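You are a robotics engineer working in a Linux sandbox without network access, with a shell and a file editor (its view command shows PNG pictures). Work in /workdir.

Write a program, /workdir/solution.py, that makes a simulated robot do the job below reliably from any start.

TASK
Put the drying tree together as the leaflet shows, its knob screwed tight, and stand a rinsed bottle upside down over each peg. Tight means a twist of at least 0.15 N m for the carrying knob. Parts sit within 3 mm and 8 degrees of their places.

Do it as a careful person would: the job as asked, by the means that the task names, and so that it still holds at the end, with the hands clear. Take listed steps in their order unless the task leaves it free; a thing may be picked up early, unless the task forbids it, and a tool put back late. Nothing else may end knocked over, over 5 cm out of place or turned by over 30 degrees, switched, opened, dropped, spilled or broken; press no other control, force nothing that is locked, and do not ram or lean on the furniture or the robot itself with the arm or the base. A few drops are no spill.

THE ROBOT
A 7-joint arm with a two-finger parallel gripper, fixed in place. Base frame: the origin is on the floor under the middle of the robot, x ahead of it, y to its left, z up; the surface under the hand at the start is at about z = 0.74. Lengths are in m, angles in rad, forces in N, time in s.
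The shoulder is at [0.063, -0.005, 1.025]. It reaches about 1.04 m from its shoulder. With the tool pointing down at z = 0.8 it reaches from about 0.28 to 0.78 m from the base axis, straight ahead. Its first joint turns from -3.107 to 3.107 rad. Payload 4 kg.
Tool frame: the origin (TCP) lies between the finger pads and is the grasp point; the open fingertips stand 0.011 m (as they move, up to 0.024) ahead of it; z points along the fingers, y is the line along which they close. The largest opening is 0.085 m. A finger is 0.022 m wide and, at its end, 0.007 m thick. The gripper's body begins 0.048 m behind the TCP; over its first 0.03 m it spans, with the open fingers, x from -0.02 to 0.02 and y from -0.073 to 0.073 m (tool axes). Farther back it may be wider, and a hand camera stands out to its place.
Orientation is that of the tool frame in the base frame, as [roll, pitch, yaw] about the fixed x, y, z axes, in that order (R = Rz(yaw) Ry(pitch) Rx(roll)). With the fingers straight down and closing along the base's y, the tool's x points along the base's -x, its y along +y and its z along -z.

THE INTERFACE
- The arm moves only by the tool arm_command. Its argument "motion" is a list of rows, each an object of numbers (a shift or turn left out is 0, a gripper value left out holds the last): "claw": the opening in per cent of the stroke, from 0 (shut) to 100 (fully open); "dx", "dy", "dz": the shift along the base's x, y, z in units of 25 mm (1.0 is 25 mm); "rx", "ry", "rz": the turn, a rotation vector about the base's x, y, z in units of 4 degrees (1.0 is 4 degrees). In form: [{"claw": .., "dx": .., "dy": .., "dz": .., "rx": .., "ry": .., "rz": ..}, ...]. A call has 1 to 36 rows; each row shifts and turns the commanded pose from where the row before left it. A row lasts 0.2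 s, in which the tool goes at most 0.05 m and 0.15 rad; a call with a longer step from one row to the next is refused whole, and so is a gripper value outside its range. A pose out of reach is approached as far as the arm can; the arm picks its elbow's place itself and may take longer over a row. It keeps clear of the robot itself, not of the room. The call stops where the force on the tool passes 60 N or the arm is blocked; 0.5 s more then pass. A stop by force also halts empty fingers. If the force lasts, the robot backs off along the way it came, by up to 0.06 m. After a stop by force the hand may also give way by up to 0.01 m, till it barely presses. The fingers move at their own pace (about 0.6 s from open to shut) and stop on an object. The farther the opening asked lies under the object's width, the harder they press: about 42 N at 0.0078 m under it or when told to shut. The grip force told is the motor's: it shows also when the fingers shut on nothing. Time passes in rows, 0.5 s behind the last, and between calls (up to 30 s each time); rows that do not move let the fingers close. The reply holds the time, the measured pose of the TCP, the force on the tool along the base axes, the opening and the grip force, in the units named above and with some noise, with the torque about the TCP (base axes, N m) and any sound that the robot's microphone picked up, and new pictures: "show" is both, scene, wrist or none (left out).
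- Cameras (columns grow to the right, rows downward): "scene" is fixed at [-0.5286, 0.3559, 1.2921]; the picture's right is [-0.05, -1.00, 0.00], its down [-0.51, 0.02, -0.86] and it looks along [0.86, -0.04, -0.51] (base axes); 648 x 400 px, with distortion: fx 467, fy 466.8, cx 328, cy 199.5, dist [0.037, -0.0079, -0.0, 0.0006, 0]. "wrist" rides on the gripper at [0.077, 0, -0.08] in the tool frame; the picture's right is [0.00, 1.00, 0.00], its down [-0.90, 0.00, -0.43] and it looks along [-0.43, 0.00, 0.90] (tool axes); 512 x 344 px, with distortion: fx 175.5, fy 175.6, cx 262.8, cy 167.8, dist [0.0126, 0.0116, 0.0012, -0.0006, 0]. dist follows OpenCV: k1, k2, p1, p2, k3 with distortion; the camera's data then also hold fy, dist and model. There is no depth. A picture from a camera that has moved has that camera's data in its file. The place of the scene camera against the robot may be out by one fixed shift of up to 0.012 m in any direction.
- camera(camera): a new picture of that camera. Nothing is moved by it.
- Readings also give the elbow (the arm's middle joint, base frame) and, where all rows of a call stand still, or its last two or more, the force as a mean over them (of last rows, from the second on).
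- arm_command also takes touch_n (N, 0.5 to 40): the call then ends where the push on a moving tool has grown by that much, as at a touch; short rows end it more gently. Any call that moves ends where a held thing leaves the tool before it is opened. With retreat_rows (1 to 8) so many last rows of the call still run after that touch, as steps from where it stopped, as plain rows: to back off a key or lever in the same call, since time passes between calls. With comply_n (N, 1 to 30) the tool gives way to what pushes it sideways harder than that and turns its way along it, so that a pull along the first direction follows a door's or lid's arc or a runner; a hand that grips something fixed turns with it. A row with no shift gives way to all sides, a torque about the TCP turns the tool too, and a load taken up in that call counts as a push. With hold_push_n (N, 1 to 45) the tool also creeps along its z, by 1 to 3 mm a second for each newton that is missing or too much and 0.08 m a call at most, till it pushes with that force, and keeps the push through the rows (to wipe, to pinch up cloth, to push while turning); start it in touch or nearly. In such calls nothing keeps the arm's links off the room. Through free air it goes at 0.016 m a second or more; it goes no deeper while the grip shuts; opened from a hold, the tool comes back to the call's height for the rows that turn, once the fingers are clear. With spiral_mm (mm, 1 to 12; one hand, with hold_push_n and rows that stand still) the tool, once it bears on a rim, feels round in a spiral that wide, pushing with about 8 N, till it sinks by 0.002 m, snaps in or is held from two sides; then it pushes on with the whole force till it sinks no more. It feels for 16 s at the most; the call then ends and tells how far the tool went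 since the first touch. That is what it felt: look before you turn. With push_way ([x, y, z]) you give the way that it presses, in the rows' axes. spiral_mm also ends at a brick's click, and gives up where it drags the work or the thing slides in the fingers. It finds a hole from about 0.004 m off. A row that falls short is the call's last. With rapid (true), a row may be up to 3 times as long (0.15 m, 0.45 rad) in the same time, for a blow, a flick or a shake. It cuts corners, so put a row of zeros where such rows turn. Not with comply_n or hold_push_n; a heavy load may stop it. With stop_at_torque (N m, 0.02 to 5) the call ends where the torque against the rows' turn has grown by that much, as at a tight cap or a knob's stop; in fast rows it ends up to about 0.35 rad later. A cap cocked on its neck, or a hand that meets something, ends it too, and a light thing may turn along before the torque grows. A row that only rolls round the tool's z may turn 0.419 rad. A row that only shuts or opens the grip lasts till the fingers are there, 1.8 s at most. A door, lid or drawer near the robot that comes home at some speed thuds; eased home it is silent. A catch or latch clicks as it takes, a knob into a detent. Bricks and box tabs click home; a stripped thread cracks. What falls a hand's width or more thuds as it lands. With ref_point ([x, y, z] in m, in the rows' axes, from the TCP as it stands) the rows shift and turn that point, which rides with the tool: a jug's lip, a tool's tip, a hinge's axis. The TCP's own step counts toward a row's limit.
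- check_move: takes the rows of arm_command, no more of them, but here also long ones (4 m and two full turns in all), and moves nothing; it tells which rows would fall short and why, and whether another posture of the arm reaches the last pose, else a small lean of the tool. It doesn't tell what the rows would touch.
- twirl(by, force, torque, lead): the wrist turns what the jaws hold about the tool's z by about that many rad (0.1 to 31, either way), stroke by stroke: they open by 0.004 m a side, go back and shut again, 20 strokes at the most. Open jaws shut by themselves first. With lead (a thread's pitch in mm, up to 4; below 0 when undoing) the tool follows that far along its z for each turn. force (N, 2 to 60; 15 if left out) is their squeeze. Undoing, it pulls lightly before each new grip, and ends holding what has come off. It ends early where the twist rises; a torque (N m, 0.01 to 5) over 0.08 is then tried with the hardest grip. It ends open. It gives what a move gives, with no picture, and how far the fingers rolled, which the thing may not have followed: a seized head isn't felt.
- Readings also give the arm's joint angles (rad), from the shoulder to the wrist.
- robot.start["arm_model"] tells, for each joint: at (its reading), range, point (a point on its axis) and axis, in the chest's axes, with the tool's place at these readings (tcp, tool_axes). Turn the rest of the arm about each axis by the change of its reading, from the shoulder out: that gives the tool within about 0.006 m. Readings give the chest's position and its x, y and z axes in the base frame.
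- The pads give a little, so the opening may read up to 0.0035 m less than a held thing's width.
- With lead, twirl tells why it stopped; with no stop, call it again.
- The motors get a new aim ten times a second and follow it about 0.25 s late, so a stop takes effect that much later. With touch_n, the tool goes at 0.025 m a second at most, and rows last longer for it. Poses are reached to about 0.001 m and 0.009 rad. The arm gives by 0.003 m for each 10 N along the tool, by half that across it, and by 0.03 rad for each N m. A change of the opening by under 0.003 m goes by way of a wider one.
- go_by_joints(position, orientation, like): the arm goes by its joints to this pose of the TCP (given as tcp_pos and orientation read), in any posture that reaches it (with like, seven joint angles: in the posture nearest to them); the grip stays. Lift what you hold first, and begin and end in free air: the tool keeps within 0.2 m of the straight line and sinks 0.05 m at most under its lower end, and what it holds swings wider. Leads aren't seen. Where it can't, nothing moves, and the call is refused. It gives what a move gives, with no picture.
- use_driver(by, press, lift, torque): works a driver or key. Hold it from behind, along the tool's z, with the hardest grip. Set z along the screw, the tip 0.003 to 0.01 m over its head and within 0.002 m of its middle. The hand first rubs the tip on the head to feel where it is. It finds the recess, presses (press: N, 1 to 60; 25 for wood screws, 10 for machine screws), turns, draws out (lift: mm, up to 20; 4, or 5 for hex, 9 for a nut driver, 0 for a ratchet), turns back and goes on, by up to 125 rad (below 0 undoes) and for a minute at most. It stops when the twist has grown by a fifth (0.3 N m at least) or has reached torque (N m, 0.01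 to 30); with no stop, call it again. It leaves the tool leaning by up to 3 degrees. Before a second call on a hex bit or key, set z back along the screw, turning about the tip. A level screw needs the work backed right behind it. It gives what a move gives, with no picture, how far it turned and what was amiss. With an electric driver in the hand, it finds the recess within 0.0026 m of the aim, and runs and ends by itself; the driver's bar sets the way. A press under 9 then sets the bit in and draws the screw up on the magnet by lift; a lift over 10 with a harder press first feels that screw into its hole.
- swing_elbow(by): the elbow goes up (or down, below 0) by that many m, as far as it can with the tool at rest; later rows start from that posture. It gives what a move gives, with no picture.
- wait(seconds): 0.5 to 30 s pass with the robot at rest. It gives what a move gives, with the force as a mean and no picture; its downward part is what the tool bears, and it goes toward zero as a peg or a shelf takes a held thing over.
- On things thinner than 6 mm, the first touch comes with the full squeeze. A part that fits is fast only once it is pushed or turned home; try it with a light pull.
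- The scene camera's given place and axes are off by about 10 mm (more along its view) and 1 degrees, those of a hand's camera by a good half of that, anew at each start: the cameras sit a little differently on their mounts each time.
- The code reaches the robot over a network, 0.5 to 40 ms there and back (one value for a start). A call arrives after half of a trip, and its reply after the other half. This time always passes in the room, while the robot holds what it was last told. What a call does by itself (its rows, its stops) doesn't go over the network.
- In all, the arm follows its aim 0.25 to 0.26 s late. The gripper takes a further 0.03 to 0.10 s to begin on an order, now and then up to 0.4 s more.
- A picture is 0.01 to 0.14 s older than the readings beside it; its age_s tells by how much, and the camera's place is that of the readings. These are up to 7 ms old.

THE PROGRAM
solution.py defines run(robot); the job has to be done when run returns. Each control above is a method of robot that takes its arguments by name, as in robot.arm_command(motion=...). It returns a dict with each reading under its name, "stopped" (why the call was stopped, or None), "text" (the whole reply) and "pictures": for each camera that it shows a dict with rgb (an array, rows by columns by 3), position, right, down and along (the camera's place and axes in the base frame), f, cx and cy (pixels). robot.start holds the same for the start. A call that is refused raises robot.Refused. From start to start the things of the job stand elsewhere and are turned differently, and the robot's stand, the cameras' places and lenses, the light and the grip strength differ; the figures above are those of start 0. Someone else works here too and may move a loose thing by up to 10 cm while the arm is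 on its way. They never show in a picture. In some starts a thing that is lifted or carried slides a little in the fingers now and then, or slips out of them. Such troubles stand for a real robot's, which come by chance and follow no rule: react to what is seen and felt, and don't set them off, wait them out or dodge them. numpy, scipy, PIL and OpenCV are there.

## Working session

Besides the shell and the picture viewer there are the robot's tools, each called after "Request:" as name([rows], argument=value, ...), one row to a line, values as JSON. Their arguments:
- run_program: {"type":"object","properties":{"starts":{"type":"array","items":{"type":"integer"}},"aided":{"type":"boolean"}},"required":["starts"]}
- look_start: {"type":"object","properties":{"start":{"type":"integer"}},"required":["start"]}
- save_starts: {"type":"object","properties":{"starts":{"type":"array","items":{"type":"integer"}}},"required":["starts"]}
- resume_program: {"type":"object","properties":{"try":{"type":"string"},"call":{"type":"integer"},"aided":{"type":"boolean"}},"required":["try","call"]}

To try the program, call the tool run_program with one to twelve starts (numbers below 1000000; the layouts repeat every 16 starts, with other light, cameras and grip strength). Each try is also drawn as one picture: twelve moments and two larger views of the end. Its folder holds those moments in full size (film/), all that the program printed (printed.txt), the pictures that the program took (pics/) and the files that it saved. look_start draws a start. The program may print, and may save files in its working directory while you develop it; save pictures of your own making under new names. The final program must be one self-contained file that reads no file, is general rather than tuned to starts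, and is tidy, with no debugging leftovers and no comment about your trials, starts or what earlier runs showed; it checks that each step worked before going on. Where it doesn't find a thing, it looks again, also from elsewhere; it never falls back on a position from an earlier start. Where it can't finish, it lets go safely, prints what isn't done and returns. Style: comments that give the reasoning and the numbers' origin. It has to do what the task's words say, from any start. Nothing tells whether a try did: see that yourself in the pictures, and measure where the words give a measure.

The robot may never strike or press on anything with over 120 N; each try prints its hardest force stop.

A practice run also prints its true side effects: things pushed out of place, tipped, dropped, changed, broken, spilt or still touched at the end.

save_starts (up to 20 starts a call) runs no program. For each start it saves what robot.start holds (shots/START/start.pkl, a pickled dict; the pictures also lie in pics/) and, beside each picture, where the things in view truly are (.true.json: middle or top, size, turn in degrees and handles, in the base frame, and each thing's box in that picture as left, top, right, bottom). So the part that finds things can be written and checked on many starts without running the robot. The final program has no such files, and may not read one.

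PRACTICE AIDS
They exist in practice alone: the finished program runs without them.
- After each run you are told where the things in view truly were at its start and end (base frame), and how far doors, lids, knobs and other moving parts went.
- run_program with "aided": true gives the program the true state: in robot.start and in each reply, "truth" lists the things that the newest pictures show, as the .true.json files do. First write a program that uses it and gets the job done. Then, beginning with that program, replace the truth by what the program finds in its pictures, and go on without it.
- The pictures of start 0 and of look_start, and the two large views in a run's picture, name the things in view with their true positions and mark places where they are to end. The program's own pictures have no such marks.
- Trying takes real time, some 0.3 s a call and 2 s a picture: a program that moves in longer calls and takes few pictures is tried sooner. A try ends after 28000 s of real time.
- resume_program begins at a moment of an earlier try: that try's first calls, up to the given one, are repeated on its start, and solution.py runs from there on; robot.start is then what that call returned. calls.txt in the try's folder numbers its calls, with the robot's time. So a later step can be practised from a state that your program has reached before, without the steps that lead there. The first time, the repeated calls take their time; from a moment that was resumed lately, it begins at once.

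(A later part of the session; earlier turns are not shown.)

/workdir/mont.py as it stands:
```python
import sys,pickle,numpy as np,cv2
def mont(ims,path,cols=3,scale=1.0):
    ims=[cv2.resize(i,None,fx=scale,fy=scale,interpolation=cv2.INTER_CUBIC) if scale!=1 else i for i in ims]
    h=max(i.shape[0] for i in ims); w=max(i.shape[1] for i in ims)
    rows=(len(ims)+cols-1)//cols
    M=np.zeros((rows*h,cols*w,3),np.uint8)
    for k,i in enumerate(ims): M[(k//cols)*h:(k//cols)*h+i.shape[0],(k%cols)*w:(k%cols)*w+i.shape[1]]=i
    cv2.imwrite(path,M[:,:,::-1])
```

```bash
cd /workdir; cut -c1-210 runs/009_start0/log.txt | sed -n '28,280p' | grep -v 'go_by  '
```

```text
SURVEY missing [] [-2.2  0.2  2.7 -3.1 -7.  -2.9]
TAKE large peg star [202.5 646.1 771. ] real 61s
  27 77s arm_c claw32   d [0.  0.  0.1] z280.0 F [0.1, -0.1, 0.2] w27.6 
  31 84s arm_c  pic  d [1.  0.2 0. ] z118.2 F [-0.1, -0.3, -0.2] w27.6 
  TRACK large  [-0.2 -0.2  0.4] lean 0.1/0 yaw -0.1 542/0.96
  32 85s arm_c    d [-0.3 -0.1 -0.6] z117.6 F [1.2, 0.2, -0.9] w27.6 
  33 88s arm_c   touch d [ -0.1  -1.5 -79.8] z37.8 F [0.6, -0.2, -0.5] w27.6 
  34 90s arm_c claw0   d [ 0.6 -0.1  0.8] z38.6 F [0.1, -0.2, 1.5] w14.6 
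  35 91s arm_c    d [-0.5  0.2 80.5] z119.1 F [-0.3, 0.0, -1.3] w14.6 
PUT slant 0 camz 0.01
  38 96s arm_c  pic  d [-0.5  0.4  0. ] z235.3 F [0.6, -0.6, -0.9] w14.6 
  HELD large  [-0.7 -0.9 -0.6] lean 0.4/0 yaw 0.1 622/0.92 change [ 0.2 -0.6  0.7  0.1 -0.2 -0. ]
  TREE drip d [-0.3 -1.  -0. ] lean 0.0/0 yaw -0.0 139/1.00
  39 98s arm_c   touch d [  1.2  -0.4 -23.2] z212.1 F [0.5, -0.5, -0.4] w14.6 
  40 99s arm_c  pic  d [ 0.  -0.1  0. ] z212.1 F [-0.1, -0.7, -0.4] w14.6 
  HELD large  [-0.7 -0.3  0.2] lean 0.0/0 yaw 0.1 621/0.94 change [ 0.1 -0.1  0.1  0.  -0.1  0.1]
  TREE drip d [-0.4 -0.9 -0. ] lean 0.0/0 yaw 0.0 167/1.00
  41 101s arm_c   touch d [ -1.9   0.4 -17.7] z194.4 F [0.7, -0.6, -1.2] w14.6 
  42 102s arm_c   touch d [ 1.  -0.3 -6.4] z188.0 F [0.5, -0.8, 0.2] w14.6 
  43 103s arm_c   touch d [  0.7   0.3 -13.7] z174.3 F [-0.4, -0.3, 0.2] w14.6 
  44 108s arm_c   touch d [   0.    -0.1 -112.9] z61.4 F [0.2, 0.5, -0.4] w14.6 
  45 109s arm_c claw32   d [0.1 0.  0.2] z61.6 F [-0.5, 0.3, 1.0] w26.6 
  46 111s arm_c    d [  0.4  -0.3 141.5] z203.1 F [-0.7, -0.7, -0.1] w26.6 
TAKE spacer sleeve [594.  169.2 775. ] real 100s
  47 117s arm_c claw47   d [-0.1  0.2 -0.5] z202.6 F [0.4, -0.4, -0.3] w40.0 
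  49 120s arm_c  pic  d [ 0.3  0.2 -0.1] z150.9 F [0.2, -0.3, 0.2] w40.0 
  TRACK spacer [-0.2  0.1 -0. ] lean 0.2/0 yaw -33.0 59/1.00
  50 123s arm_c claw47   d [0.  0.  0.1] z151.0 F [-0.7, -0.9, 0.5] w40.0 
  52 124s arm_c  pic  d [0.  0.1 0. ] z150.9 F [0.4, -0.3, 0.4] w40.0 
  TRACK spacer [-0.   0.  -0.1] lean 0.3/0 yaw -0.2 59/1.00
  53 126s arm_c    d [0. 0. 0.] z150.9 F [-0.7, -0.1, -1.0] w40.0 
  54 129s arm_c   touch d [ -0.3   1.9 -79.9] z71.0 F [-0.4, -0.6, 0.1] w40.0 
  55 130s arm_c claw0   d [ 0.1 -0.3  0.3] z71.3 F [-0.2, -0.5, 1.1] w27.8 
  56 132s arm_c    d [ 0.3 -2.4 80.4] z151.7 F [-0.3, -0.6, -0.5] w27.8 
PUT slant 0 camz -0.00
  59 136s arm_c  pic  d [ 0.  -0.2  0.6] z268.5 F [0.1, -0.6, -1.0] w27.8 
  HELD spacer [ 0.6 -0.7  0.1] lean 0.2/0 yaw -0.1 68/0.56 change [0. 0. 0. 0. 0. 0.]
PRINT Trying again: the spacer sleeve does not show in the fingers as it should
PUT slant 0 camz -0.00
  62 144s arm_c  pic  d [-0.1 -0.2  0.4] z268.7 F [0.0, -0.6, -0.9] w27.8 
  HELD spacer [ 0.4 -0.4  3.7] lean 4.1/0 yaw 0.2 70/0.80 change [ 2.5 -1.1 -3.6  0.7  4.1 -0.5]
  TREE drip d [ 0.1 -1.2 -0. ] lean 0.0/0 yaw 0.0 172/1.00 large  [-0.6 -1.2  0. ] lean 0.2/0 yaw 0.1
  63 146s arm_c   touch d [ -1.2  -1.3 -29.2] z239.5 F [0.0, -1.2, 0.7] w27.8 
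  64 147s arm_c  pic  d [-0.3  0.3 -0.5] z239.0 F [-0.6, 0.1, -0.6] w27.8 
  HELD spacer [ 0.  -0.2  2.9] lean 0.1/4 yaw 0.0 70/0.79 change [-0.1  0.5  0.4 -0.2 -0.1  0.2]
  TREE drip d [ 0.2 -0.6 -0.1] lean 0.0/0 yaw 0.0 191/1.00 large  [-0.6 -0.7  0.1] lean 0.4/0 yaw 0.1
  65 149s arm_c   touch d [ -0.3   0.7 -15. ] z224.0 F [0.5, 0.4, 0.0] w27.8 
  66 150s arm_c   touch d [ 1.1  0.2 -6.9] z217.1 F [-0.2, -0.5, -0.8] w27.8 
  67 151s arm_c   touch d [ -1.3  -0.8 -13.2] z203.9 F [-3.1, -0.3, 0.0] w27.8 
  68 152s arm_c   touch d [ -0.1  -0.1 -11.9] z192.0 F [-0.8, 1.3, -3.7] w27.8 stopped in row 5: the force on the tool changed by as much as was asked; the commanded pose now lies on the row's line, as far alon
  69 154s arm_c    d [ 0.8 -0.4 49.7] z241.7 F [-0.5, 0.6, -1.3] w27.8 
PRINT Trying again: the spacer sleeve caught 72 mm over its seat
PUT slant 4 camz -0.07
  72 162s arm_c  pic  d [ 0.  -0.1 -0.1] z264.8 F [-0.1, 0.4, 0.2] w27.8 
  HELD spacer [0.2 0.5 0.8] lean 3.7/3 yaw 0.1 66/0.62 change [-1.8  0.3  1.9 -0.2 -3.8  0. ]
  TREE drip d [-0.2 -0.9 -0.1] lean 0.0/0 yaw 0.0 179/1.00 large  [-0.7 -1.   0.2] lean 0.3/0 yaw 0.0
  73 164s arm_c   touch d [ -0.1  -3.9 -22. ] z242.8 F [-0.3, 1.3, -0.6] w27.8 
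  74 165s arm_c  pic  d [-0.1  0.1  0.2] z243.0 F [-0.5, 0.2, -1.4] w27.8 
  HELD spacer [ 0.1 -0.2  1.4] lean 0.2/0 yaw -0.3 67/0.66 change [ 0.  -0.2  0.4  0.1 -0.   0.1]
  TREE drip d [-0.3 -0.8 -0.1] lean 0.0/0 yaw 0.0 184/1.00 large  [-0.8 -0.8  0.2] lean 0.2/0 yaw 0.0
  75 167s arm_c   touch d [  0.7  -0.3 -16.7] z226.3 F [-0.1, 0.4, -1.2] w27.8 
  76 168s arm_c   touch d [ 0.2  0.5 -7.1] z219.2 F [-0.3, -0.9, -1.1] w27.8 
  77 169s arm_c   touch d [ -0.3  -0.1 -12.5] z206.7 F [0.4, 0.7, -0.1] w27.8 
  78 173s arm_c   touch d [ -0.2   0.8 -83.2] z123.5 F [0.0, -0.4, 0.9] w27.8 
  79 174s arm_c claw47   d [ 0.   0.  -0.1] z123.4 F [-0.3, 0.5, -0.3] w40.3 
  80 175s arm_c    d [  0.   -0.2 109.3] z232.7 F [0.3, -0.8, -0.2] w40.3 
TAKE small peg star [436.9 525.8 771. ] real 162s
  81 179s arm_c claw32   d [ 0.1 -0.1 -0.5] z232.2 F [-0.3, -0.3, 0.0] w27.1 
  83 183s arm_c  pic  d [ 0.  -0.1  0.2] z118.3 F [0.5, 0.5, 0.2] w27.1 
  TRACK small  [ 0.  -0.5  0.7] lean 0.2/0 yaw -0.1 305/0.96
  84 184s arm_c    d [ 1.3 -1.4 -0.3] z118.0 F [-0.2, -0.1, -0.8] w27.1 
  85 188s arm_c   touch d [ -1.2   1.6 -77.6] z40.4 F [0.0, 0.1, 0.7] w27.1 
  86 189s arm_c claw0   d [-0.1 -0.2 -0.4] z40.0 F [0.2, 0.1, 1.0] w14.4 
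  87 191s arm_c    d [ 0.3  0.6 77.5] z117.5 F [0.3, 0.2, -0.5] w14.4 
PUT slant 0 camz 0.00
  91 197s arm_c  pic  d [-0.2 -0.1  0.4] z236.6 F [0.3, -0.4, -0.1] w14.4 
  HELD small  [-0.2  0.1  0.5] lean 0.2/0 yaw 0.3 484/0.89 change [0.2 0.6 0.  0.2 0.1 0.5]
  TREE drip d [ 0.  -1.  -0.1] lean 0.0/0 yaw 0.0 132/1.00 large  [-0.5 -0.8  0.2] lean 0.3/0 yaw 0.0
  92 199s arm_c   touch d [ -0.4  -0.6 -27.2] z209.4 F [0.4, 0.0, -0.3] w14.4 
  93 200s arm_c  pic  d [0.1 0.  0.5] z209.9 F [0.3, 0.2, -0.9] w14.4 
  HELD small  [-0.4  0.2  0.9] lean 0.2/0 yaw 0.3 457/0.89 change [-0.  -0.4 -0.1  0.  -0.1 -0. ]
  TREE drip d [-0.1 -0.8 -0.1] lean 0.0/0 yaw 0.0 151/1.00 large  [-0.6 -0.5  0.3] lean 0.2/0 yaw 0.1
  94 202s arm_c   touch d [  0.3  -0.3 -14.9] z195.0 F [-0.7, -0.3, -0.4] w14.4 
  95 203s arm_c   touch d [-1.2  0.3 -6.2] z188.8 F [0.5, 0.3, -0.6] w14.4 
  96 204s arm_c   touch d [  1.1   0.9 -13.6] z175.2 F [0.1, -0.8, 0.0] w14.4 
  97 206s arm_c   touch d [  0.4  -0.5 -13.6] z161.6 F [0.1, -1.1, -0.2] w14.4 stopped in row 3: the force on the tool changed by as much as was asked; the commanded pose now lies on the row's line, as far alon
  98 206s arm_c claw32   d [ 0.   0.  -0.1] z161.5 F [0.1, 0.0, -0.8] w26.9 
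  99 208s arm_c    d [-0.3  0.1 41. ] z202.5 F [0.6, 0.1, -0.6] w26.9 
TAKE carrying knob [527.4 266.2 774.3] real 195s
  100 210s arm_c claw45   d [ 0.1  0.1 -0.5] z202.0 F [0.1, -0.2, -0.2] w38.0 
  104 217s arm_c  pic  d [-0.2  0.1  0.5] z148.3 F [-0.1, -0.2, 0.6] w38.0 
  TRACK carryi [-1.2 -0.   0.4] lean 0.5/0 55/0.73
  105 218s arm_c    d [-0.8  0.2  1.1] z149.4 F [-0.2, 0.5, 0.2] w38.0 
  106 222s arm_c   touch d [ -2.5   0.8 -81.1] z68.3 F [-0.4, -0.3, -0.1] w38.0 
  107 223s arm_c claw0   d [-0.1 -0.1  0.2] z68.5 F [-0.2, -0.1, 0.5] w25.6 
  108 225s arm_c    d [ 1.6 -0.3 80.3] z148.8 F [0.8, -0.4, 0.4] w25.6 
PUT slant 0 camz 0.00
  112 230s arm_c  pic  d [-0.2 -0.2  0.8] z265.5 F [-0.1, 0.8, 0.5] w25.6 
  HELD carryi [-0.4 -0.9  0.7] lean 0.1/1 63/0.71 change [ 0.   0.2 -0.3 -0.1  0.1  0. ]
  TREE drip d [-0.1 -0.7 -0.1] lean 0.0/0 yaw 0.0 158/1.00 large  [-0.6 -0.5  0.4] lean 0.3/0 yaw 0.0 small  [-0.7 -0.7  0.1] lean 0.1/0 yaw -0.1
  113 232s arm_c   touch d [  0.    0.3 -27. ] z238.5 F [-0.2, -0.6, -0.3] w25.6 
  114 233s arm_c  pic  d [ 0.  -0.1 -0.1] z238.4 F [-0.2, 0.4, -0.4] w25.6 
  HELD carryi [-0.4 -0.8 -0.1] lean 0.1/1 62/0.69 change [ 0.1  0.1 -0.3 -0.   0.2  0. ]
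  TREE drip d [ 0.  -0.7 -0.1] lean 0.0/0 yaw 0.0 167/1.00 large  [-0.6 -0.5  0.4] lean 0.3/0 yaw 0.1 small  [-0.3 -0.7  0.4] lean 0.2/0 yaw -0.4
  115 235s arm_c   touch d [ -0.1  -0.7 -15.7] z222.7 F [-1.3, 0.2, 0.1] w25.6 stopped in row 3: the force on the tool changed by as much as was asked; the commanded pose now lies on the row's line, as far alon
  116 236s arm_c claw45   d [0.  0.  0.1] z222.8 F [0.2, 1.0, -0.1] w38.3 
  117 237s arm_c    d [-0.1  0.7  8.6] z231.4 F [0.3, 0.1, 0.4] w37.9 
TIGHTEN
  121 242s arm_c  pic  d [-0.1 -0.3  0.4] z262.4 F [-0.2, 0.5, 0.4] w38.0 
  TREE drip d [-0.1  0.2 -0. ] lean 0.0/0 yaw 0.0 158/1.00 large  [-0.6  0.3  0.5] lean 0.3/0 yaw 0.0 small  [-0.5 -0.7  0.6] lean 0.2/0 yaw -0.3
  TRACK carryi [-0.5 -0.1 -0.5] lean 0.7/0 72/0.90
  122 244s arm_c   touch d [ -0.9  -0.2 -39.5] z222.9 F [-0.3, -0.2, 0.1] w38.0 
  123 312s twirl    d [ 1.6  0.2 -2.6] z220.3 F [-0.3, 1.1, -0.1] w38.4  fingers rolled:16.232 strokes:6
  124 373s twirl    d [-0.8  0.9 -1.6] z218.7 F [-0.3, 0.1, -0.6] w38.4  fingers rolled:12.566 strokes:5
  125 427s twirl    d [ 0.  -0.9 -1.1] z217.6 F [-0.4, -0.1, -0.1] w38.4 the twist at the wrist rose to the torque asked for fingers rolled:8.762 strokes:5
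  126 428s arm_c claw45   d [ 0.   0.  -0.1] z217.5 F [0.3, 0.0, 0.1] w38.4 
  127 429s arm_c    d [ 0.6 -0.1 59.9] z277.4 F [0.2, 0.4, 0.2] w38.4 
TAKE bottle [408.6 156.6 764.4] real 391s
  128 431s arm_c claw61   d [ 0.  -0.2 -0.5] z276.9 F [-0.7, 0.7, 0.2] w52.4 
  133 442s arm_c  pic  d [-0.1 -0.2  0.3] z121.1 F [-0.9, 0.1, -0.1] w52.4 
  TRACK bottle [ 0.3  0.  -0.4] lean 89.6/90 117/1.00
  134 443s arm_c    d [-0.2 -0.1 -2. ] z119.1 F [0.4, 0.0, 0.0] w52.4 
  135 447s arm_c   touch d [ -0.7   0.3 -78.9] z40.2 F [0.2, 0.0, 0.2] w52.4 
  136 448s arm_c claw0   d [-0.1  0.   0.1] z40.3 F [0.2, 0.3, 0.7] w38.6 
  137 450s arm_c    d [-0.8  2.3 80.7] z121.0 F [1.3, 0.2, 0.1] w38.6 
PUT slant 55 camz 0.82
  142 462s arm_c  pic  d [ 0.  -0.1  0.3] z218.1 F [-0.6, 0.5, 0.0] w38.6 
  HELD bottle [-0.4 -0.8 -2.5] lean 0.3/179 77/0.77 change [-2.6 -1.   1.1  0.  -0.6  0. ]
  TREE drip d [ 0.1 -1.2 -0. ] lean 0.0/0 yaw 0.0 58/1.00 large  [-0.7 -1.3  0.5] lean 0.3/0 yaw 0.0 small  [ 0.3 -1.1  0.6] lean 0.1/0 yaw -0.3
  143 464s arm_c   touch d [ -1.4   0.4 -22.8] z195.3 F [-0.1, 0.1, -0.1] w38.6 
  144 465s arm_c  pic  d [ 0.3 -0.1  0.4] z195.7 F [0.7, -0.7, -0.2] w38.6 
  HELD bottle [-0.  -1.5 -3. ] lean 0.7/179 79/0.75 change [-0.5  0.6 -0.5 -0.2 -0.2 -0.3]
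  TREE drip d [ 0.  -1.2 -0. ] lean 0.0/0 yaw 0.0 74/1.00 large  [-0.7 -1.4  0.5] lean 0.3/0 yaw 0.0 small  [ 0.3 -1.   0.5] lean 0.1/0 yaw -0.4
  145 466s arm_c   touch d [  0.6   0.3 -16. ] z179.7 F [0.3, 0.1, -0.5] w38.6 
  146 467s arm_c   touch d [ 1.6 -0.2 -6.3] z173.4 F [0.1, 0.7, 0.2] w38.6 
  147 468s arm_c   touch d [ -1.6   0.3 -12.8] z160.6 F [-1.5, 0.2, 0.4] w38.6 
  148 470s arm_c   touch d [  0.7   0.8 -29.6] z131.0 F [-1.2, 1.0, -0.5] w38.1 
  149 471s arm_c claw61   d [-0.1 -0.1 -0.2] z130.8 F [0.4, 0.1, -0.3] w51.9 
  150 472s arm_c    d [ 0.1 -0.7 55.4] z186.2 F [0.3, 0.2, -0.1] w51.9 
TAKE bottle [456.8 121.4 765. ] real 433s
  151 474s arm_c claw61   d [-0.2  0.4 -0.6] z185.6 F [-0.8, 0.2, -0.5] w51.9 
  154 484s arm_c  pic  d [0.  0.1 0.1] z121.8 F [-0.4, 0.6, 0.2] w51.9 
  TRACK bottle [-0.3 -0.6 -0.1] lean 89.6/90 117/1.00
  155 485s arm_c    d [ 0.1 -0.4 -1.3] z120.5 F [-0.7, -0.4, 0.4] w51.9 
  156 489s arm_c   touch d [ -0.3   1.  -81.2] z39.3 F [-0.1, -0.9, 1.1] w51.9 
  157 490s arm_c claw0   d [-0.1  0.   0. ] z39.3 F [0.3, 0.8, -0.2] w40.0 
  158 492s arm_c    d [-1.9 -1.8 81. ] z120.3 F [0.7, -0.4, 0.1] w40.0 
PUT slant 55 camz 0.82
  162 506s arm_c  pic  d [-0.2 -0.2  0.5] z219.7 F [0.2, 0.1, -0.3] w40.0 
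  HELD bottle [ 3.  -1.  -1.8] lean 4.3/179 69/0.96 change [ 2.8  0.2  6.6 -0.2  4.  -0.3]
  TREE drip d [-0.6 -0.6 -0. ] lean 0.0/0 yaw 0.0 63/1.00 large  [-1.  -0.7  0.5] lean 0.2/0 yaw -0.0 small  [-0.6 -0.   0.5] lean 0.1/0 yaw -0.2
  163 508s arm_c   touch d [  1.4   0.2 -21.1] z198.6 F [1.1, -0.2, 0.3] w40.0 
  164 508s arm_c  pic  d [-0.1  0.   0.2] z198.8 F [0.5, 0.0, 0.9] w40.0 
  HELD bottle [ 2.1 -1.  -2. ] lean 0.4/176 69/0.88 change [ 0.3  0.4  0.3 -0.1  0.4 -0.2]
  TREE drip d [-0.5 -0.6 -0. ] lean 0.0/0 yaw 0.0 77/1.00 large  [-0.9 -0.6  0.5] lean 0.2/0 yaw -0.0 small  [-0.4  0.1  0.5] lean 0.3/0 yaw -0.3
  165 510s arm_c   touch d [ -0.9  -1.2 -18.8] z180.0 F [1.8, 0.3, 1.1] w40.0 
  166 511s arm_c   touch d [ 0.8  1.7 -5.8] z174.2 F [3.2, -1.7, 2.2] w40.0 
  167 512s arm_c   touch d [ -1.    0.  -13.1] z161.1 F [2.0, -1.1, 2.3] w40.0 
  168 514s arm_c   touch d [ -0.8  -0.7 -27.9] z133.2 F [2.1, 0.0, -0.5] w40.0 
  169 515s arm_c claw61   d [-1.4  0.7  0. ] z133.2 F [0.0, -0.9, -0.5] w51.5 
  170 516s arm_c    d [ 0.9 -0.1 54.7] z187.9 F [-0.6, -0.5, -0.5] w51.5 
TAKE bottle [504.3  85.2 761.9] real 477s
  171 518s arm_c claw61   d [-0.2  0.2  0.7] z188.6 F [0.0, -0.7, -0.3] w51.5 
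  175 530s arm_c  pic  d [ 0.1  0.2 -0.1] z116.8 F [0.7, 0.6, 0.1] w51.5 
  TRACK bottle [-0.4 -0.7 -0.8] lean 90.3/90 117/0.98
  176 531s arm_c    d [ 1.5 -0.4  1.3] z118.1 F [0.3, 0.3, 0.7] w51.5 
  177 535s arm_c   touch d [ -0.4   0.  -78.2] z39.9 F [0.3, -0.1, -0.2] w51.5 
  178 536s arm_c claw0   d [0.  0.2 0.4] z40.3 F [-0.4, -0.1, -0.1] w38.4 
  179 538s arm_c    d [-1.8  0.3 79.5] z119.8 F [-0.2, -0.2, 0.3] w38.4 
PUT slant 55 camz 0.82
   REFUSED go_by_joints go_by_joints was refused: it found no way there; nothing moved [1.7058991267723533, 0.49380251846717954, 0.0, 1.614088466415199, 0.7008549701073441, 1.757571504127889, -2.511560184425979
PRINT Trying again: go_by_joints was refused: it found no way there; nothing moved
PUT slant 55 camz 0.82
  185 556s arm_c  pic  d [-0.1  0.   0.3] z218.8 F [-0.6, -0.3, -0.2] w38.0 
  HELD bottle [ 2.7 -1.9  0.7] lean 4.8/178 57/0.96 change [ 3.9  0.4  4.  -0.   4.7 -0.1]
  TREE drip d [-0.5 -0.3 -0. ] lean 0.0/0 yaw 0.0 54/1.00 large  [-1.1 -0.3  0.5] lean 0.2/0 yaw 0.3 small  [-0.7  0.1  0.2] lean 0.3/0 yaw -0.1
  186 558s arm_c   touch d [  0.3  -0.8 -24.2] z194.6 F [0.2, -0.5, 0.0] w38.0 
  187 558s arm_c  pic  d [0.  0.1 0.1] z194.7 F [0.3, -0.6, 0.9] w38.0 
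  HELD bottle [-0.4  0.3 -3. ] lean 7.9/174 84/0.85 change [-8.9  0.7 -6.5 -0.3 -7.8 -0.2]
  TREE drip d [-0.2 -0.3 -0. ] lean 0.0/0 yaw 0.0 49/1.00 large  [-0.7 -0.3  0.5] lean 0.2/0 yaw -0.2 small  [-0.3  0.2  0. ] lean 0.2/0 yaw -0.1
  188 560s arm_c   touch d [-1.1  0.4  0.7] z195.4 F [1.1, -1.9, -0.5] w38.0 
  189 560s arm_c  pic  d [0.4 0.2 0.5] z195.9 F [-0.7, 0.6, 0.0] w38.0 
  HELD bottle [-0.4  0.2 -2.8] lean 0.3/179 75/0.72 change [0. 0. 0. 0. 0. 0.]
PRINT Trying again: the bottle does not show in the fingers as it should
PUT slant 58 camz 0.85
  193 566s arm_c  pic  d [ 0.1 -0.2  0.3] z221.1 F [0.0, -0.1, 0.2] w38.0 
  HELD bottle [ 0.8 -2.2  1. ] lean 7.5/178 55/0.82 change [ 9.3  0.4  5.6  0.1  7.4 -0.1]
  TREE drip d [-0.4 -0.1 -0. ] lean 0.0/0 yaw 0.0 55/1.00 large  [-1.  -0.2  0.5] lean 0.2/0 yaw 0.4 small  [-0.4  0.3 -0. ] lean 0.3/0 yaw -0.1
  194 568s arm_c   touch d [  1.8  -2.8 -27. ] z194.1 F [0.0, 0.2, 1.1] w38.0 
  195 568s arm_c  pic  d [0.  0.1 0.1] z194.2 F [-1.3, 0.2, 0.1] w38.0 
  HELD bottle [ 1.4 -3.   0.3] lean 0.7/174 69/0.91 change [ 0.2 -0.4  1.   0.   0.5  0. ]
  TREE drip d [-0.1 -0.2 -0. ] lean 0.0/0 yaw 0.0 60/1.00 large  [-0.8 -0.3  0.5] lean 0.2/0 yaw 0.5 small  [-0.2  0.3 -0.2] lean 0.2/0 yaw -0.1
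  196 570s arm_c   touch d [ 0.   0.1 -8.6] z185.6 F [0.3, 0.0, 0.3] w38.0 stopped in row 4: the force on the tool changed by as much as was asked; the commanded pose now lies on the row's line, as far along as
  197 571s arm_c    d [ 1.2 -0.5  8.1] z193.7 F [-1.3, 0.3, -0.2] w38.0 
PRINT Trying again: the bottle caught 56 mm over its seat
PUT slant 50 camz 0.77
  200 575s arm_c  pic  d [ 0.  -0.1  0.3] z219.1 F [-0.3, -0.8, -0.6] w38.0 
  HELD bottle [-0.5 -0.3 -2.6] lean 8.3/173 78/0.85 change [-9.6 -0.  -6.8 -0.3 -8.2 -0. ]
  TREE drip d [-0.1 -0.6 -0. ] lean 0.0/0 yaw 0.0 51/1.00 large  [-0.8 -0.7  0.5] lean 0.2/0 yaw 0.5 small  [-0.2 -0.1 -0.2] lean 0.3/0 yaw -0.1
  201 577s arm_c   touch d [ -3.9   0.9 -23.4] z195.7 F [0.1, 0.4, 0.1] w38.0 
  202 578s arm_c  pic  d [ 0.2  0.  -0.1] z195.6 F [0.1, -0.2, 0.0] w38.0 
```

```bash
cd /workdir && cat > m.py <<'E'
import sys,glob,cv2
from mont import mont
d=sys.argv[1]; ims=[]
for n in sys.argv[4:]:
    for f in sorted(glob.glob(f'runs/{d}/ov_{int(n):03d}_*.jpg')): ims.append(cv2.imread(f)[:,:,::-1])
mont(ims,'v/m1.png',int(sys.argv[2]),float(sys.argv[3]))
E
python3 m.py 009_start0 2 0.9 59 144 162 114
```

```text
(no output)
```

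View /workdir/v/m1.png

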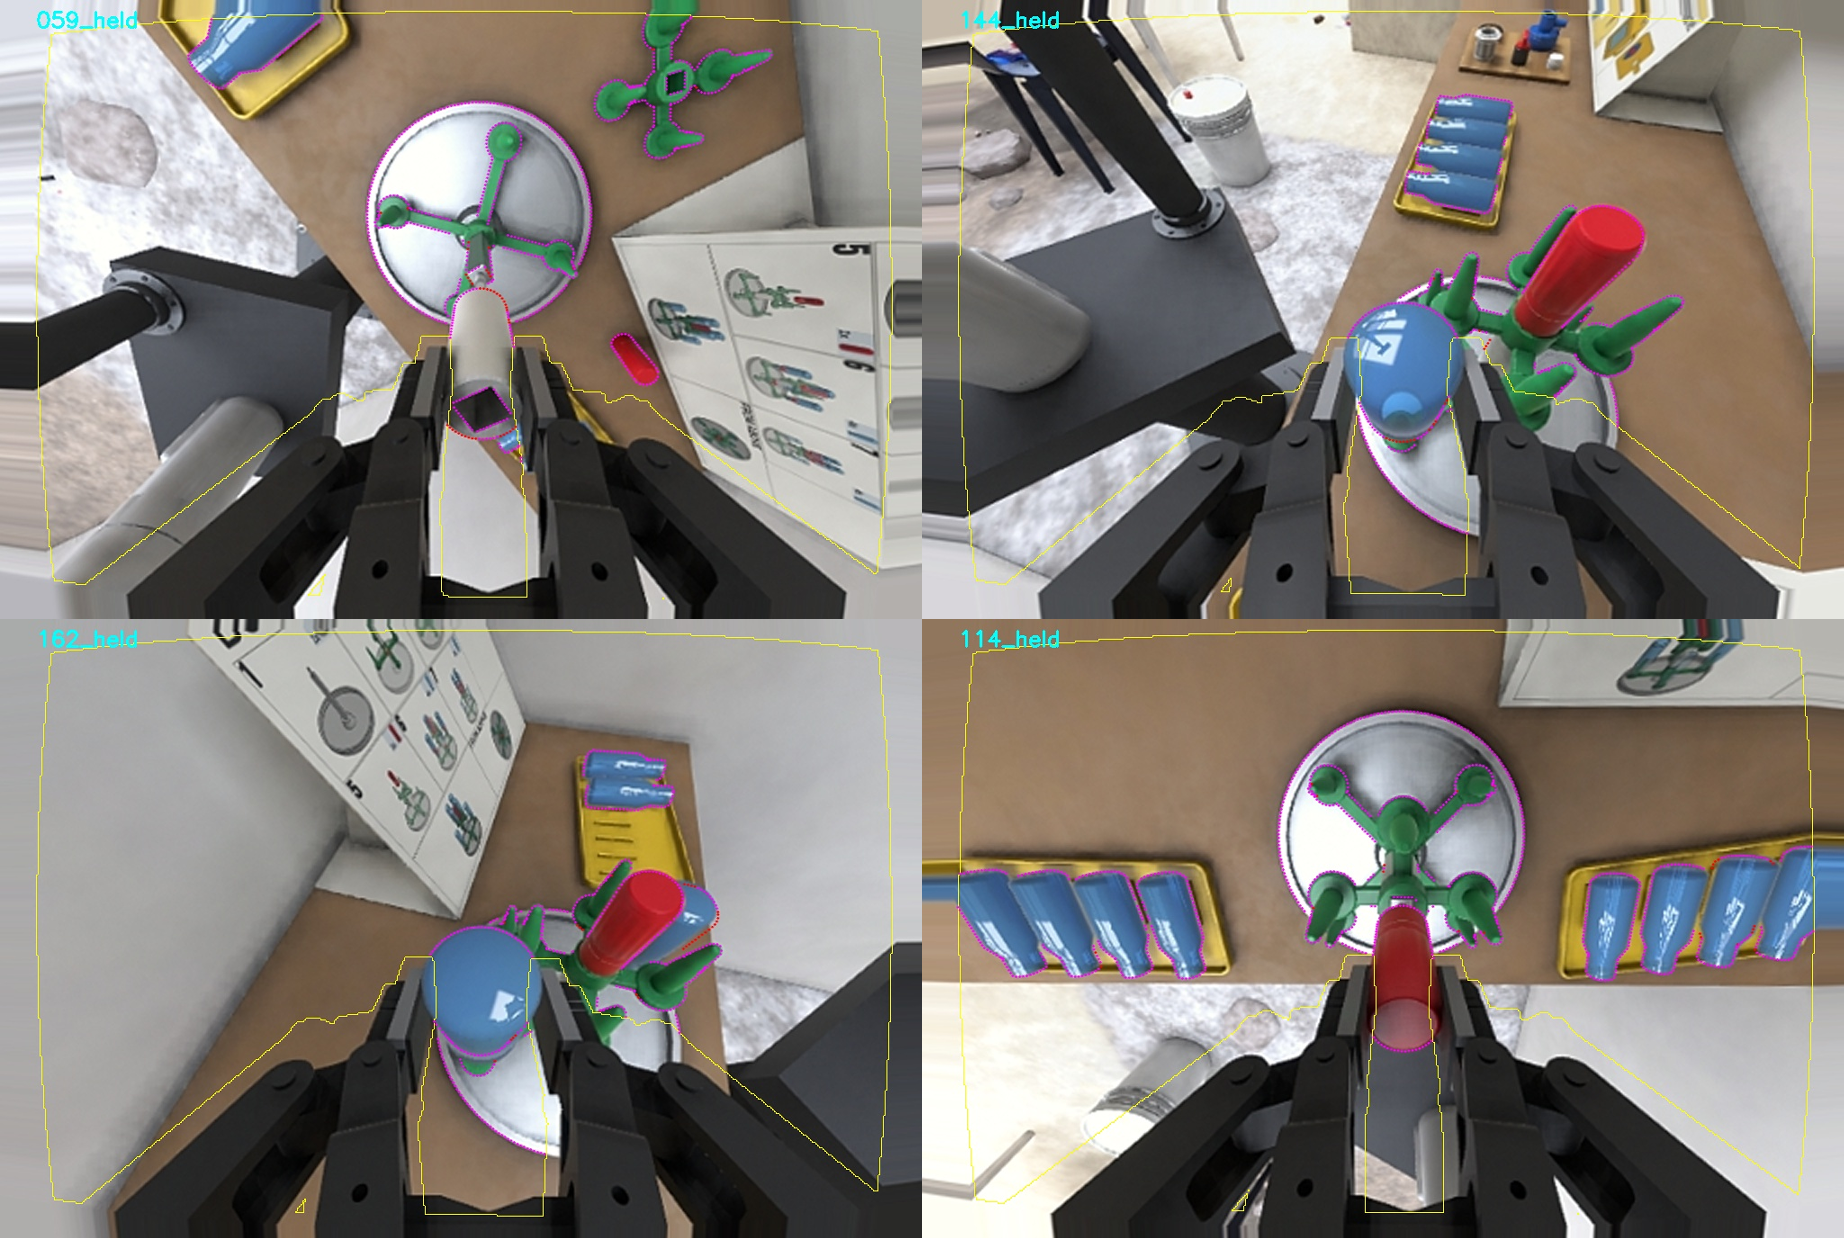

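```bash
cd /workdir && ls && wc -l src/*.py && cat src/10_base.py src/20_shapes.py
```

```text
P.pkl
build.py
core.py
dv.py
g.py
ident.py
iktest.py
m.py
mont.py
pics
runs
shots
solution.py
src
start0
t1.py
t2.py
t3.py
v
xlib.py
   94 src/10_base.py
  190 src/20_shapes.py
  317 src/30_eye.py
   54 src/40_room.py
  114 src/50_arm.py
  165 src/60_plan.py
  233 src/70_scout.py
  209 src/80_job.py
   28 src/x1.py
   62 src/x_dev.py
 1466 total
import itertools
from collections import namedtuple
from functools import lru_cache

import cv2
import numpy as np
from scipy.ndimage import gaussian_filter1d, grey_closing, label, map_coordinates
from scipy.spatial.transform import Rotation

# Lengths are in m and angles in rad. A pose is a 4 x 4 matrix.
DEG = np.pi / 180
UP = np.array([0.0, 0.0, 1.0])
TABLE = 0.74  # height of the bench top, from the task


class Trouble(Exception):
    """A step did not work. The caller tries it anew or gives up."""


# --------------------------------------------------------------------------
# Poses
# --------------------------------------------------------------------------

def pose(shift=(0, 0, 0), turn=(0, 0, 0)):
    """The pose with this origin and this rotation vector."""
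    T = np.eye(4)
    T[:3, :3] = cv2.Rodrigues(np.asarray(turn, float))[0]
    T[:3, 3] = shift
    return T


def yawed(angle):
    return pose(turn=UP * angle)


def shifted(T, by):
    """T (one pose or many) shifted along the base's axes."""
    T = np.array(T)
    T[..., :3, 3] += by
    return T


def apply(T, points):
    return points @ T[:3, :3].T + T[:3, 3]


def inverse(T):
    return np.linalg.inv(T)


def difference(A, B):
    """Shift and rotation vector, in base axes, that lead from A to B."""
    turn = Rotation.from_matrix(B[:3, :3] @ A[:3, :3].T).as_rotvec()
    return np.r_[B[:3, 3] - A[:3, 3], turn]


def nudged(T, step):
    """T shifted and turned about its own origin: undoes difference()."""
    N = shifted(T, step[:3])
    N[:3, :3] = pose(turn=step[3:])[:3, :3] @ T[:3, :3]
    return N


def norm(v):
    return np.linalg.norm(v, axis=-1)


def heading(angle):
    return np.array([np.cos(angle), np.sin(angle), 0.0])


def bearing(v):
    return np.arctan2(v[1], v[0])


def wrapped(angle, period=2 * np.pi):
    return (angle + period / 2) % period - period / 2


def lean(T):
    """Angle between a part's axis and the vertical."""
    return np.arccos(np.clip(T[2, 2], -1, 1))


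def upright(T):
    """T with its axis set vertical, by the least turn."""
    return nudged(T, np.r_[0, 0, 0, np.cross(T[:3, 2], UP) / np.sinc(lean(T) / np.pi)])


def hand_pose(point, side, tilt=0.0):
    """Fingers down, camera toward the bearing side, then the fingers swung
    toward that side by tilt."""
    return pose(point, UP * side) @ pose(turn=(0, -tilt, 0)) @ np.diag([1.0, -1, -1, 1])


# --------------------------------------------------------------------------
# The parts. Their sizes were measured in close-up pictures. A part's origin
# is the middle of its underside as it stands in the finished tree, z is up,
# and x is square to its square bore.
# --------------------------------------------------------------------------

COLLAR_TOP = 0.022  # the large star rests here
POST_TOP = 0.146  # end of the square post
STUD_TOP = 0.162  # end of the threaded stud
POST_HALF, BORE_HALF = 0.0068, 0.0075  # so a bore has 0.7 mm of play each way
DISC_TOP, PEG_TOP = 0.007, 0.062  # a bottle stands on the disc round a peg

# A convex piece: its corners, and a cylinder (ends a and b, radius r) that
# stands for it in collision checks.
Solid = namedtuple("Solid", "points paint a b r")
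# A line on a part that is seen when all of its faces (normals) are.
Crease = namedtuple("Crease", "points paint faces")
# grips: points on vertical, round stretches of that width for the fingers.
# turns: in how many ways it fits round its own axis (0: any).
# rests: the ways it can lie on the bench, as (lean, height of its origin,
# heights of level cuts that show its footprint).
Shape = namedtuple("Shape", "name paint solids creases grips width turns rests")


def circle(radius, z, at=(0, 0)):
    a = np.linspace(0, 2 * np.pi, 64 if radius > 0.05 else 24, endpoint=False)
    return np.c_[at[0] + radius * np.cos(a), at[1] + radius * np.sin(a), a * 0 + z]


def square(half, z):
    return np.array([[half, half, z], [-half, half, z], [-half, -half, z], [half, -half, z]])


def turned(paint, profile, at=(0, 0)):
    """A piece turned about a vertical axis; profile lists (radius, z)."""
    points = np.concatenate([circle(r, z, at) for r, z in profile])
    return Solid(points, paint, (*at, profile[0][1]), (*at, profile[-1][1]),
                 max(r for r, _ in profile))


def loop(points, paint, face=UP):
    return Crease(np.r_[points, points[:1]], paint, [face])


def star_shape(name, reach, hub_height, first_arm):
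    solids = [turned("green", [(0.015, 0), (0.015, hub_height - 0.0005)])]
    grips = []
    for angle in first_arm + np.arange(4) * 90 * DEG:
        x, y, _ = reach * heading(angle)
        bar = np.array(list(itertools.product((0, reach), (-0.006, 0.006), (0.001, 0.0065))))
        solids += [
            Solid(apply(yawed(angle), bar), "green", (0, 0, 0.002), (x, y, 0.002), 0.0065),
            turned("green", [(0.0155, 0.002), (0.0155, DISC_TOP)], (x, y)),
            turned("green", [(0.0075, DISC_TOP), (0.007, 0.031), (0.0055, 0.043)], (x, y)),
            turned("green", [(0.0055, 0.043), (0.0033, 0.0595), (0.002, PEG_TOP)], (x, y)),
        ]
        # A star is held by the foot of a peg. Held by the hub, the palm would
        # meet the post long before the large star is down.
        grips.append((x, y, 0.026))
    bore = [loop(square(BORE_HALF, hub_height), "dark")]
    return Shape(name, "green", solids, bore, grips, 0.015, 4, [(0, 0, [0.004])])


def dish_shape():
    foot, top = square(POST_HALF, COLLAR_TOP), square(POST_HALF, POST_TOP)
    solids = [
        turned("grey", [(0.110, 0), (0.115, 0.018)]),
        turned("steel", [(0.026, 0.007), (0.020, COLLAR_TOP - 0.001)]),
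        Solid(np.r_[foot, top], "dark", (0, 0, COLLAR_TOP), (0, 0, POST_TOP), 0.0096),
        turned("steel", [(0.0037, POST_TOP), (0.0037, STUD_TOP)]),
    ]
    creases = [Crease(top[[k - 1, k]], "steel", [heading(k * 90 * DEG), UP]) for k in range(4)]
    return Shape("drip dish", "grey", solids, creases, [], 0, 4, [(0, 0, [0.014])])


DISH = dish_shape()
# The leaflet's view from above has the small star's pegs between those of the
# large one; the bores are set so that this follows by itself.
LARGE_STAR = star_shape("large peg star", 0.086, 0.030, 45 * DEG)
SMALL_STAR = star_shape("small peg star", 0.044, 0.025, 0.0)
SLEEVE = Shape(
    "spacer sleeve", "white", [turned("white", [(0.014, 0.0005), (0.014, 0.0695)])],
    [loop(square(BORE_HALF, 0.07), "dark"), loop(square(BORE_HALF, 0), "dark", -UP)],
    [(0, 0, 0.060)], 0.028, 4,
    [(0, 0, [0.004, 0.035, 0.066]), (90 * DEG, 0.014, [0.014])])
KNOB = Shape(
    "carrying knob", "red",
    [turned("red", [(0.013, 0), (0.013, 0.064), (0.011, 0.0685)])], [],
    [(0, 0, 0.057)], 0.026, 0,
    [(0, 0, [0.004, 0.035, 0.064]), (90 * DEG, 0.013, [0.013])])
# A bottle's origin is its mouth. Lying in a tray, its axis is 23.5 mm up.
BOTTLE = Shape(
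    "bottle", "blue",
    [turned("blue", [(0.0135, 0), (0.0135, 0.0225)]),
     turned("blue", [(0.0135, 0.0225), (0.020, 0.0385), (0.020, 0.106), (0.0163, 0.110)])], [],
    [(0, 0, 0.088)], 0.040, 0,
    [(90 * DEG, 0.0235, [0.0235]), (0, 0, [0.042, 0.07, 0.10]),
     (180 * DEG, 0.110, [0.008, 0.04, 0.068])])

# The leaflet's steps 2 to 5, each with the height at which the part ends:
# the collar, plus the 30 mm hub, the 70 mm sleeve and the 25 mm hub in turn.
STACK = [(LARGE_STAR, COLLAR_TOP), (SLEEVE, 0.052), (SMALL_STAR, 0.122), (KNOB, 0.147)]
KIT = [(LARGE_STAR, 1), (SMALL_STAR, 1), (BOTTLE, 8), (KNOB, 1), (SLEEVE, 1)]


class Thing:
    """One part in the room, and the pose T at which it was last seen."""

    def __init__(self, shape, T):
        self.shape, self.T = shape, T
        self.mounted = False
        self.bore_seen = False  # the sleeve's outline does not tell its turn

    def middle(self):
        first, last = self.shape.solids[0], self.shape.solids[-1]
        return apply(self.T, UP * (first.a[2] + last.b[2]) / 2)


# --------------------------------------------------------------------------
# The hand, in tool axes: from the task's figures and a side view of it.
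# --------------------------------------------------------------------------

STROKE = 0.085


def fingertip(width):
    """How far the tips stand ahead of the TCP. They swing on 57 mm links,
    from 11 mm when open to about 24 mm when shut."""
    return np.sqrt(0.057 ** 2 - (width / 2 - 0.005) ** 2) - 0.033


def hand_links(width):
    """Bars in the y-z plane: (one end, other end, half thickness, half width)."""
    h, tip = width / 2, fingertip(width)
    inner, outer = (h + 0.007, tip - 0.045), (h + 0.023, tip - 0.043)
    knuckle = (0.054 + 0.22 * h, -0.052 - 0.35 * h)
    finger = [
        ((h + 0.0035, tip - 0.0035), (h + 0.0035, tip - 0.036), 0.0035, 0.011),
        ((h + 0.008, tip - 0.016), (h + 0.009, tip - 0.040), 0.004, 0.008),
        (inner, outer, 0.007, 0.0135),
        (outer, knuckle, 0.007, 0.0135),
        (knuckle, (0.034, -0.080), 0.007, 0.007),
        (inner, (0.013, -0.075), 0.007, 0.0195),
    ]
    other = [((-a[0], a[1]), (-b[0], b[1]), t, w) for a, b, t, w in finger]
    body = [((-0.026, -0.071), (0.026, -0.071), 0.015, 0.020),
            ((-0.020, -0.095), (0.020, -0.095), 0.018, 0.037)]
    return finger + other + body


def hand_boxes(width):
    """The corners of each link."""
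    boxes = []
    for a, b, t, w in hand_links(width):
        a, b = np.array(a), np.array(b)
        e = t * (b - a) / norm(b - a)
        n = np.array([-e[1], e[0]])
        boxes.append(np.array([(x, *(end + side * n)) for x in (-w, w)
                               for end in (a - e, b + e) for side in (-1, 1)]))
    return boxes


@lru_cache
def hand_balls(width):
    """Balls (x, y, z, radius) that fill the hand and the wrist."""
    balls = []
    for a, b, t, w in hand_links(width):
        steps = int(np.ceil(norm(np.subtract(b, a)) / (2.2 * t))) + 1
        for y, z in np.linspace(a, b, steps):
            for x in np.linspace(t - w, w - t, int(np.ceil(w / t - 0.3))):
                balls.append((x, y, z, 1.15 * t))
    balls += [(0, 0, z, 0.041) for z in np.arange(-0.12, -0.27, -0.028)]
    balls += [(0, 0, -0.31, 0.062)]  # wrist joint
    balls += [(0.083, 0, -0.09, 0.024), (0.055, 0, -0.10, 0.012)]  # camera on its stalk
    balls += [(0.056, y, -0.135, 0.022) for y in (-0.028, 0, 0.028)]  # housing above it
    balls += [(-0.046, 0, z, 0.017) for z in (-0.078, -0.10)]  # plug at the back
    return np.array(balls)


def part_balls(shape):
    """Balls that fill a part, in its own axes."""
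    balls = []
    for solid in shape.solids:
        a, b = np.array(solid.a), np.array(solid.b)
        inset = min(0.5, 0.8 * solid.r / norm(b - a))
        for s in np.linspace(inset, 1 - inset, int(norm(b - a) / (1.5 * solid.r)) + 1):
            balls.append((*(a + s * (b - a)), solid.r))
    return np.array(balls)
```

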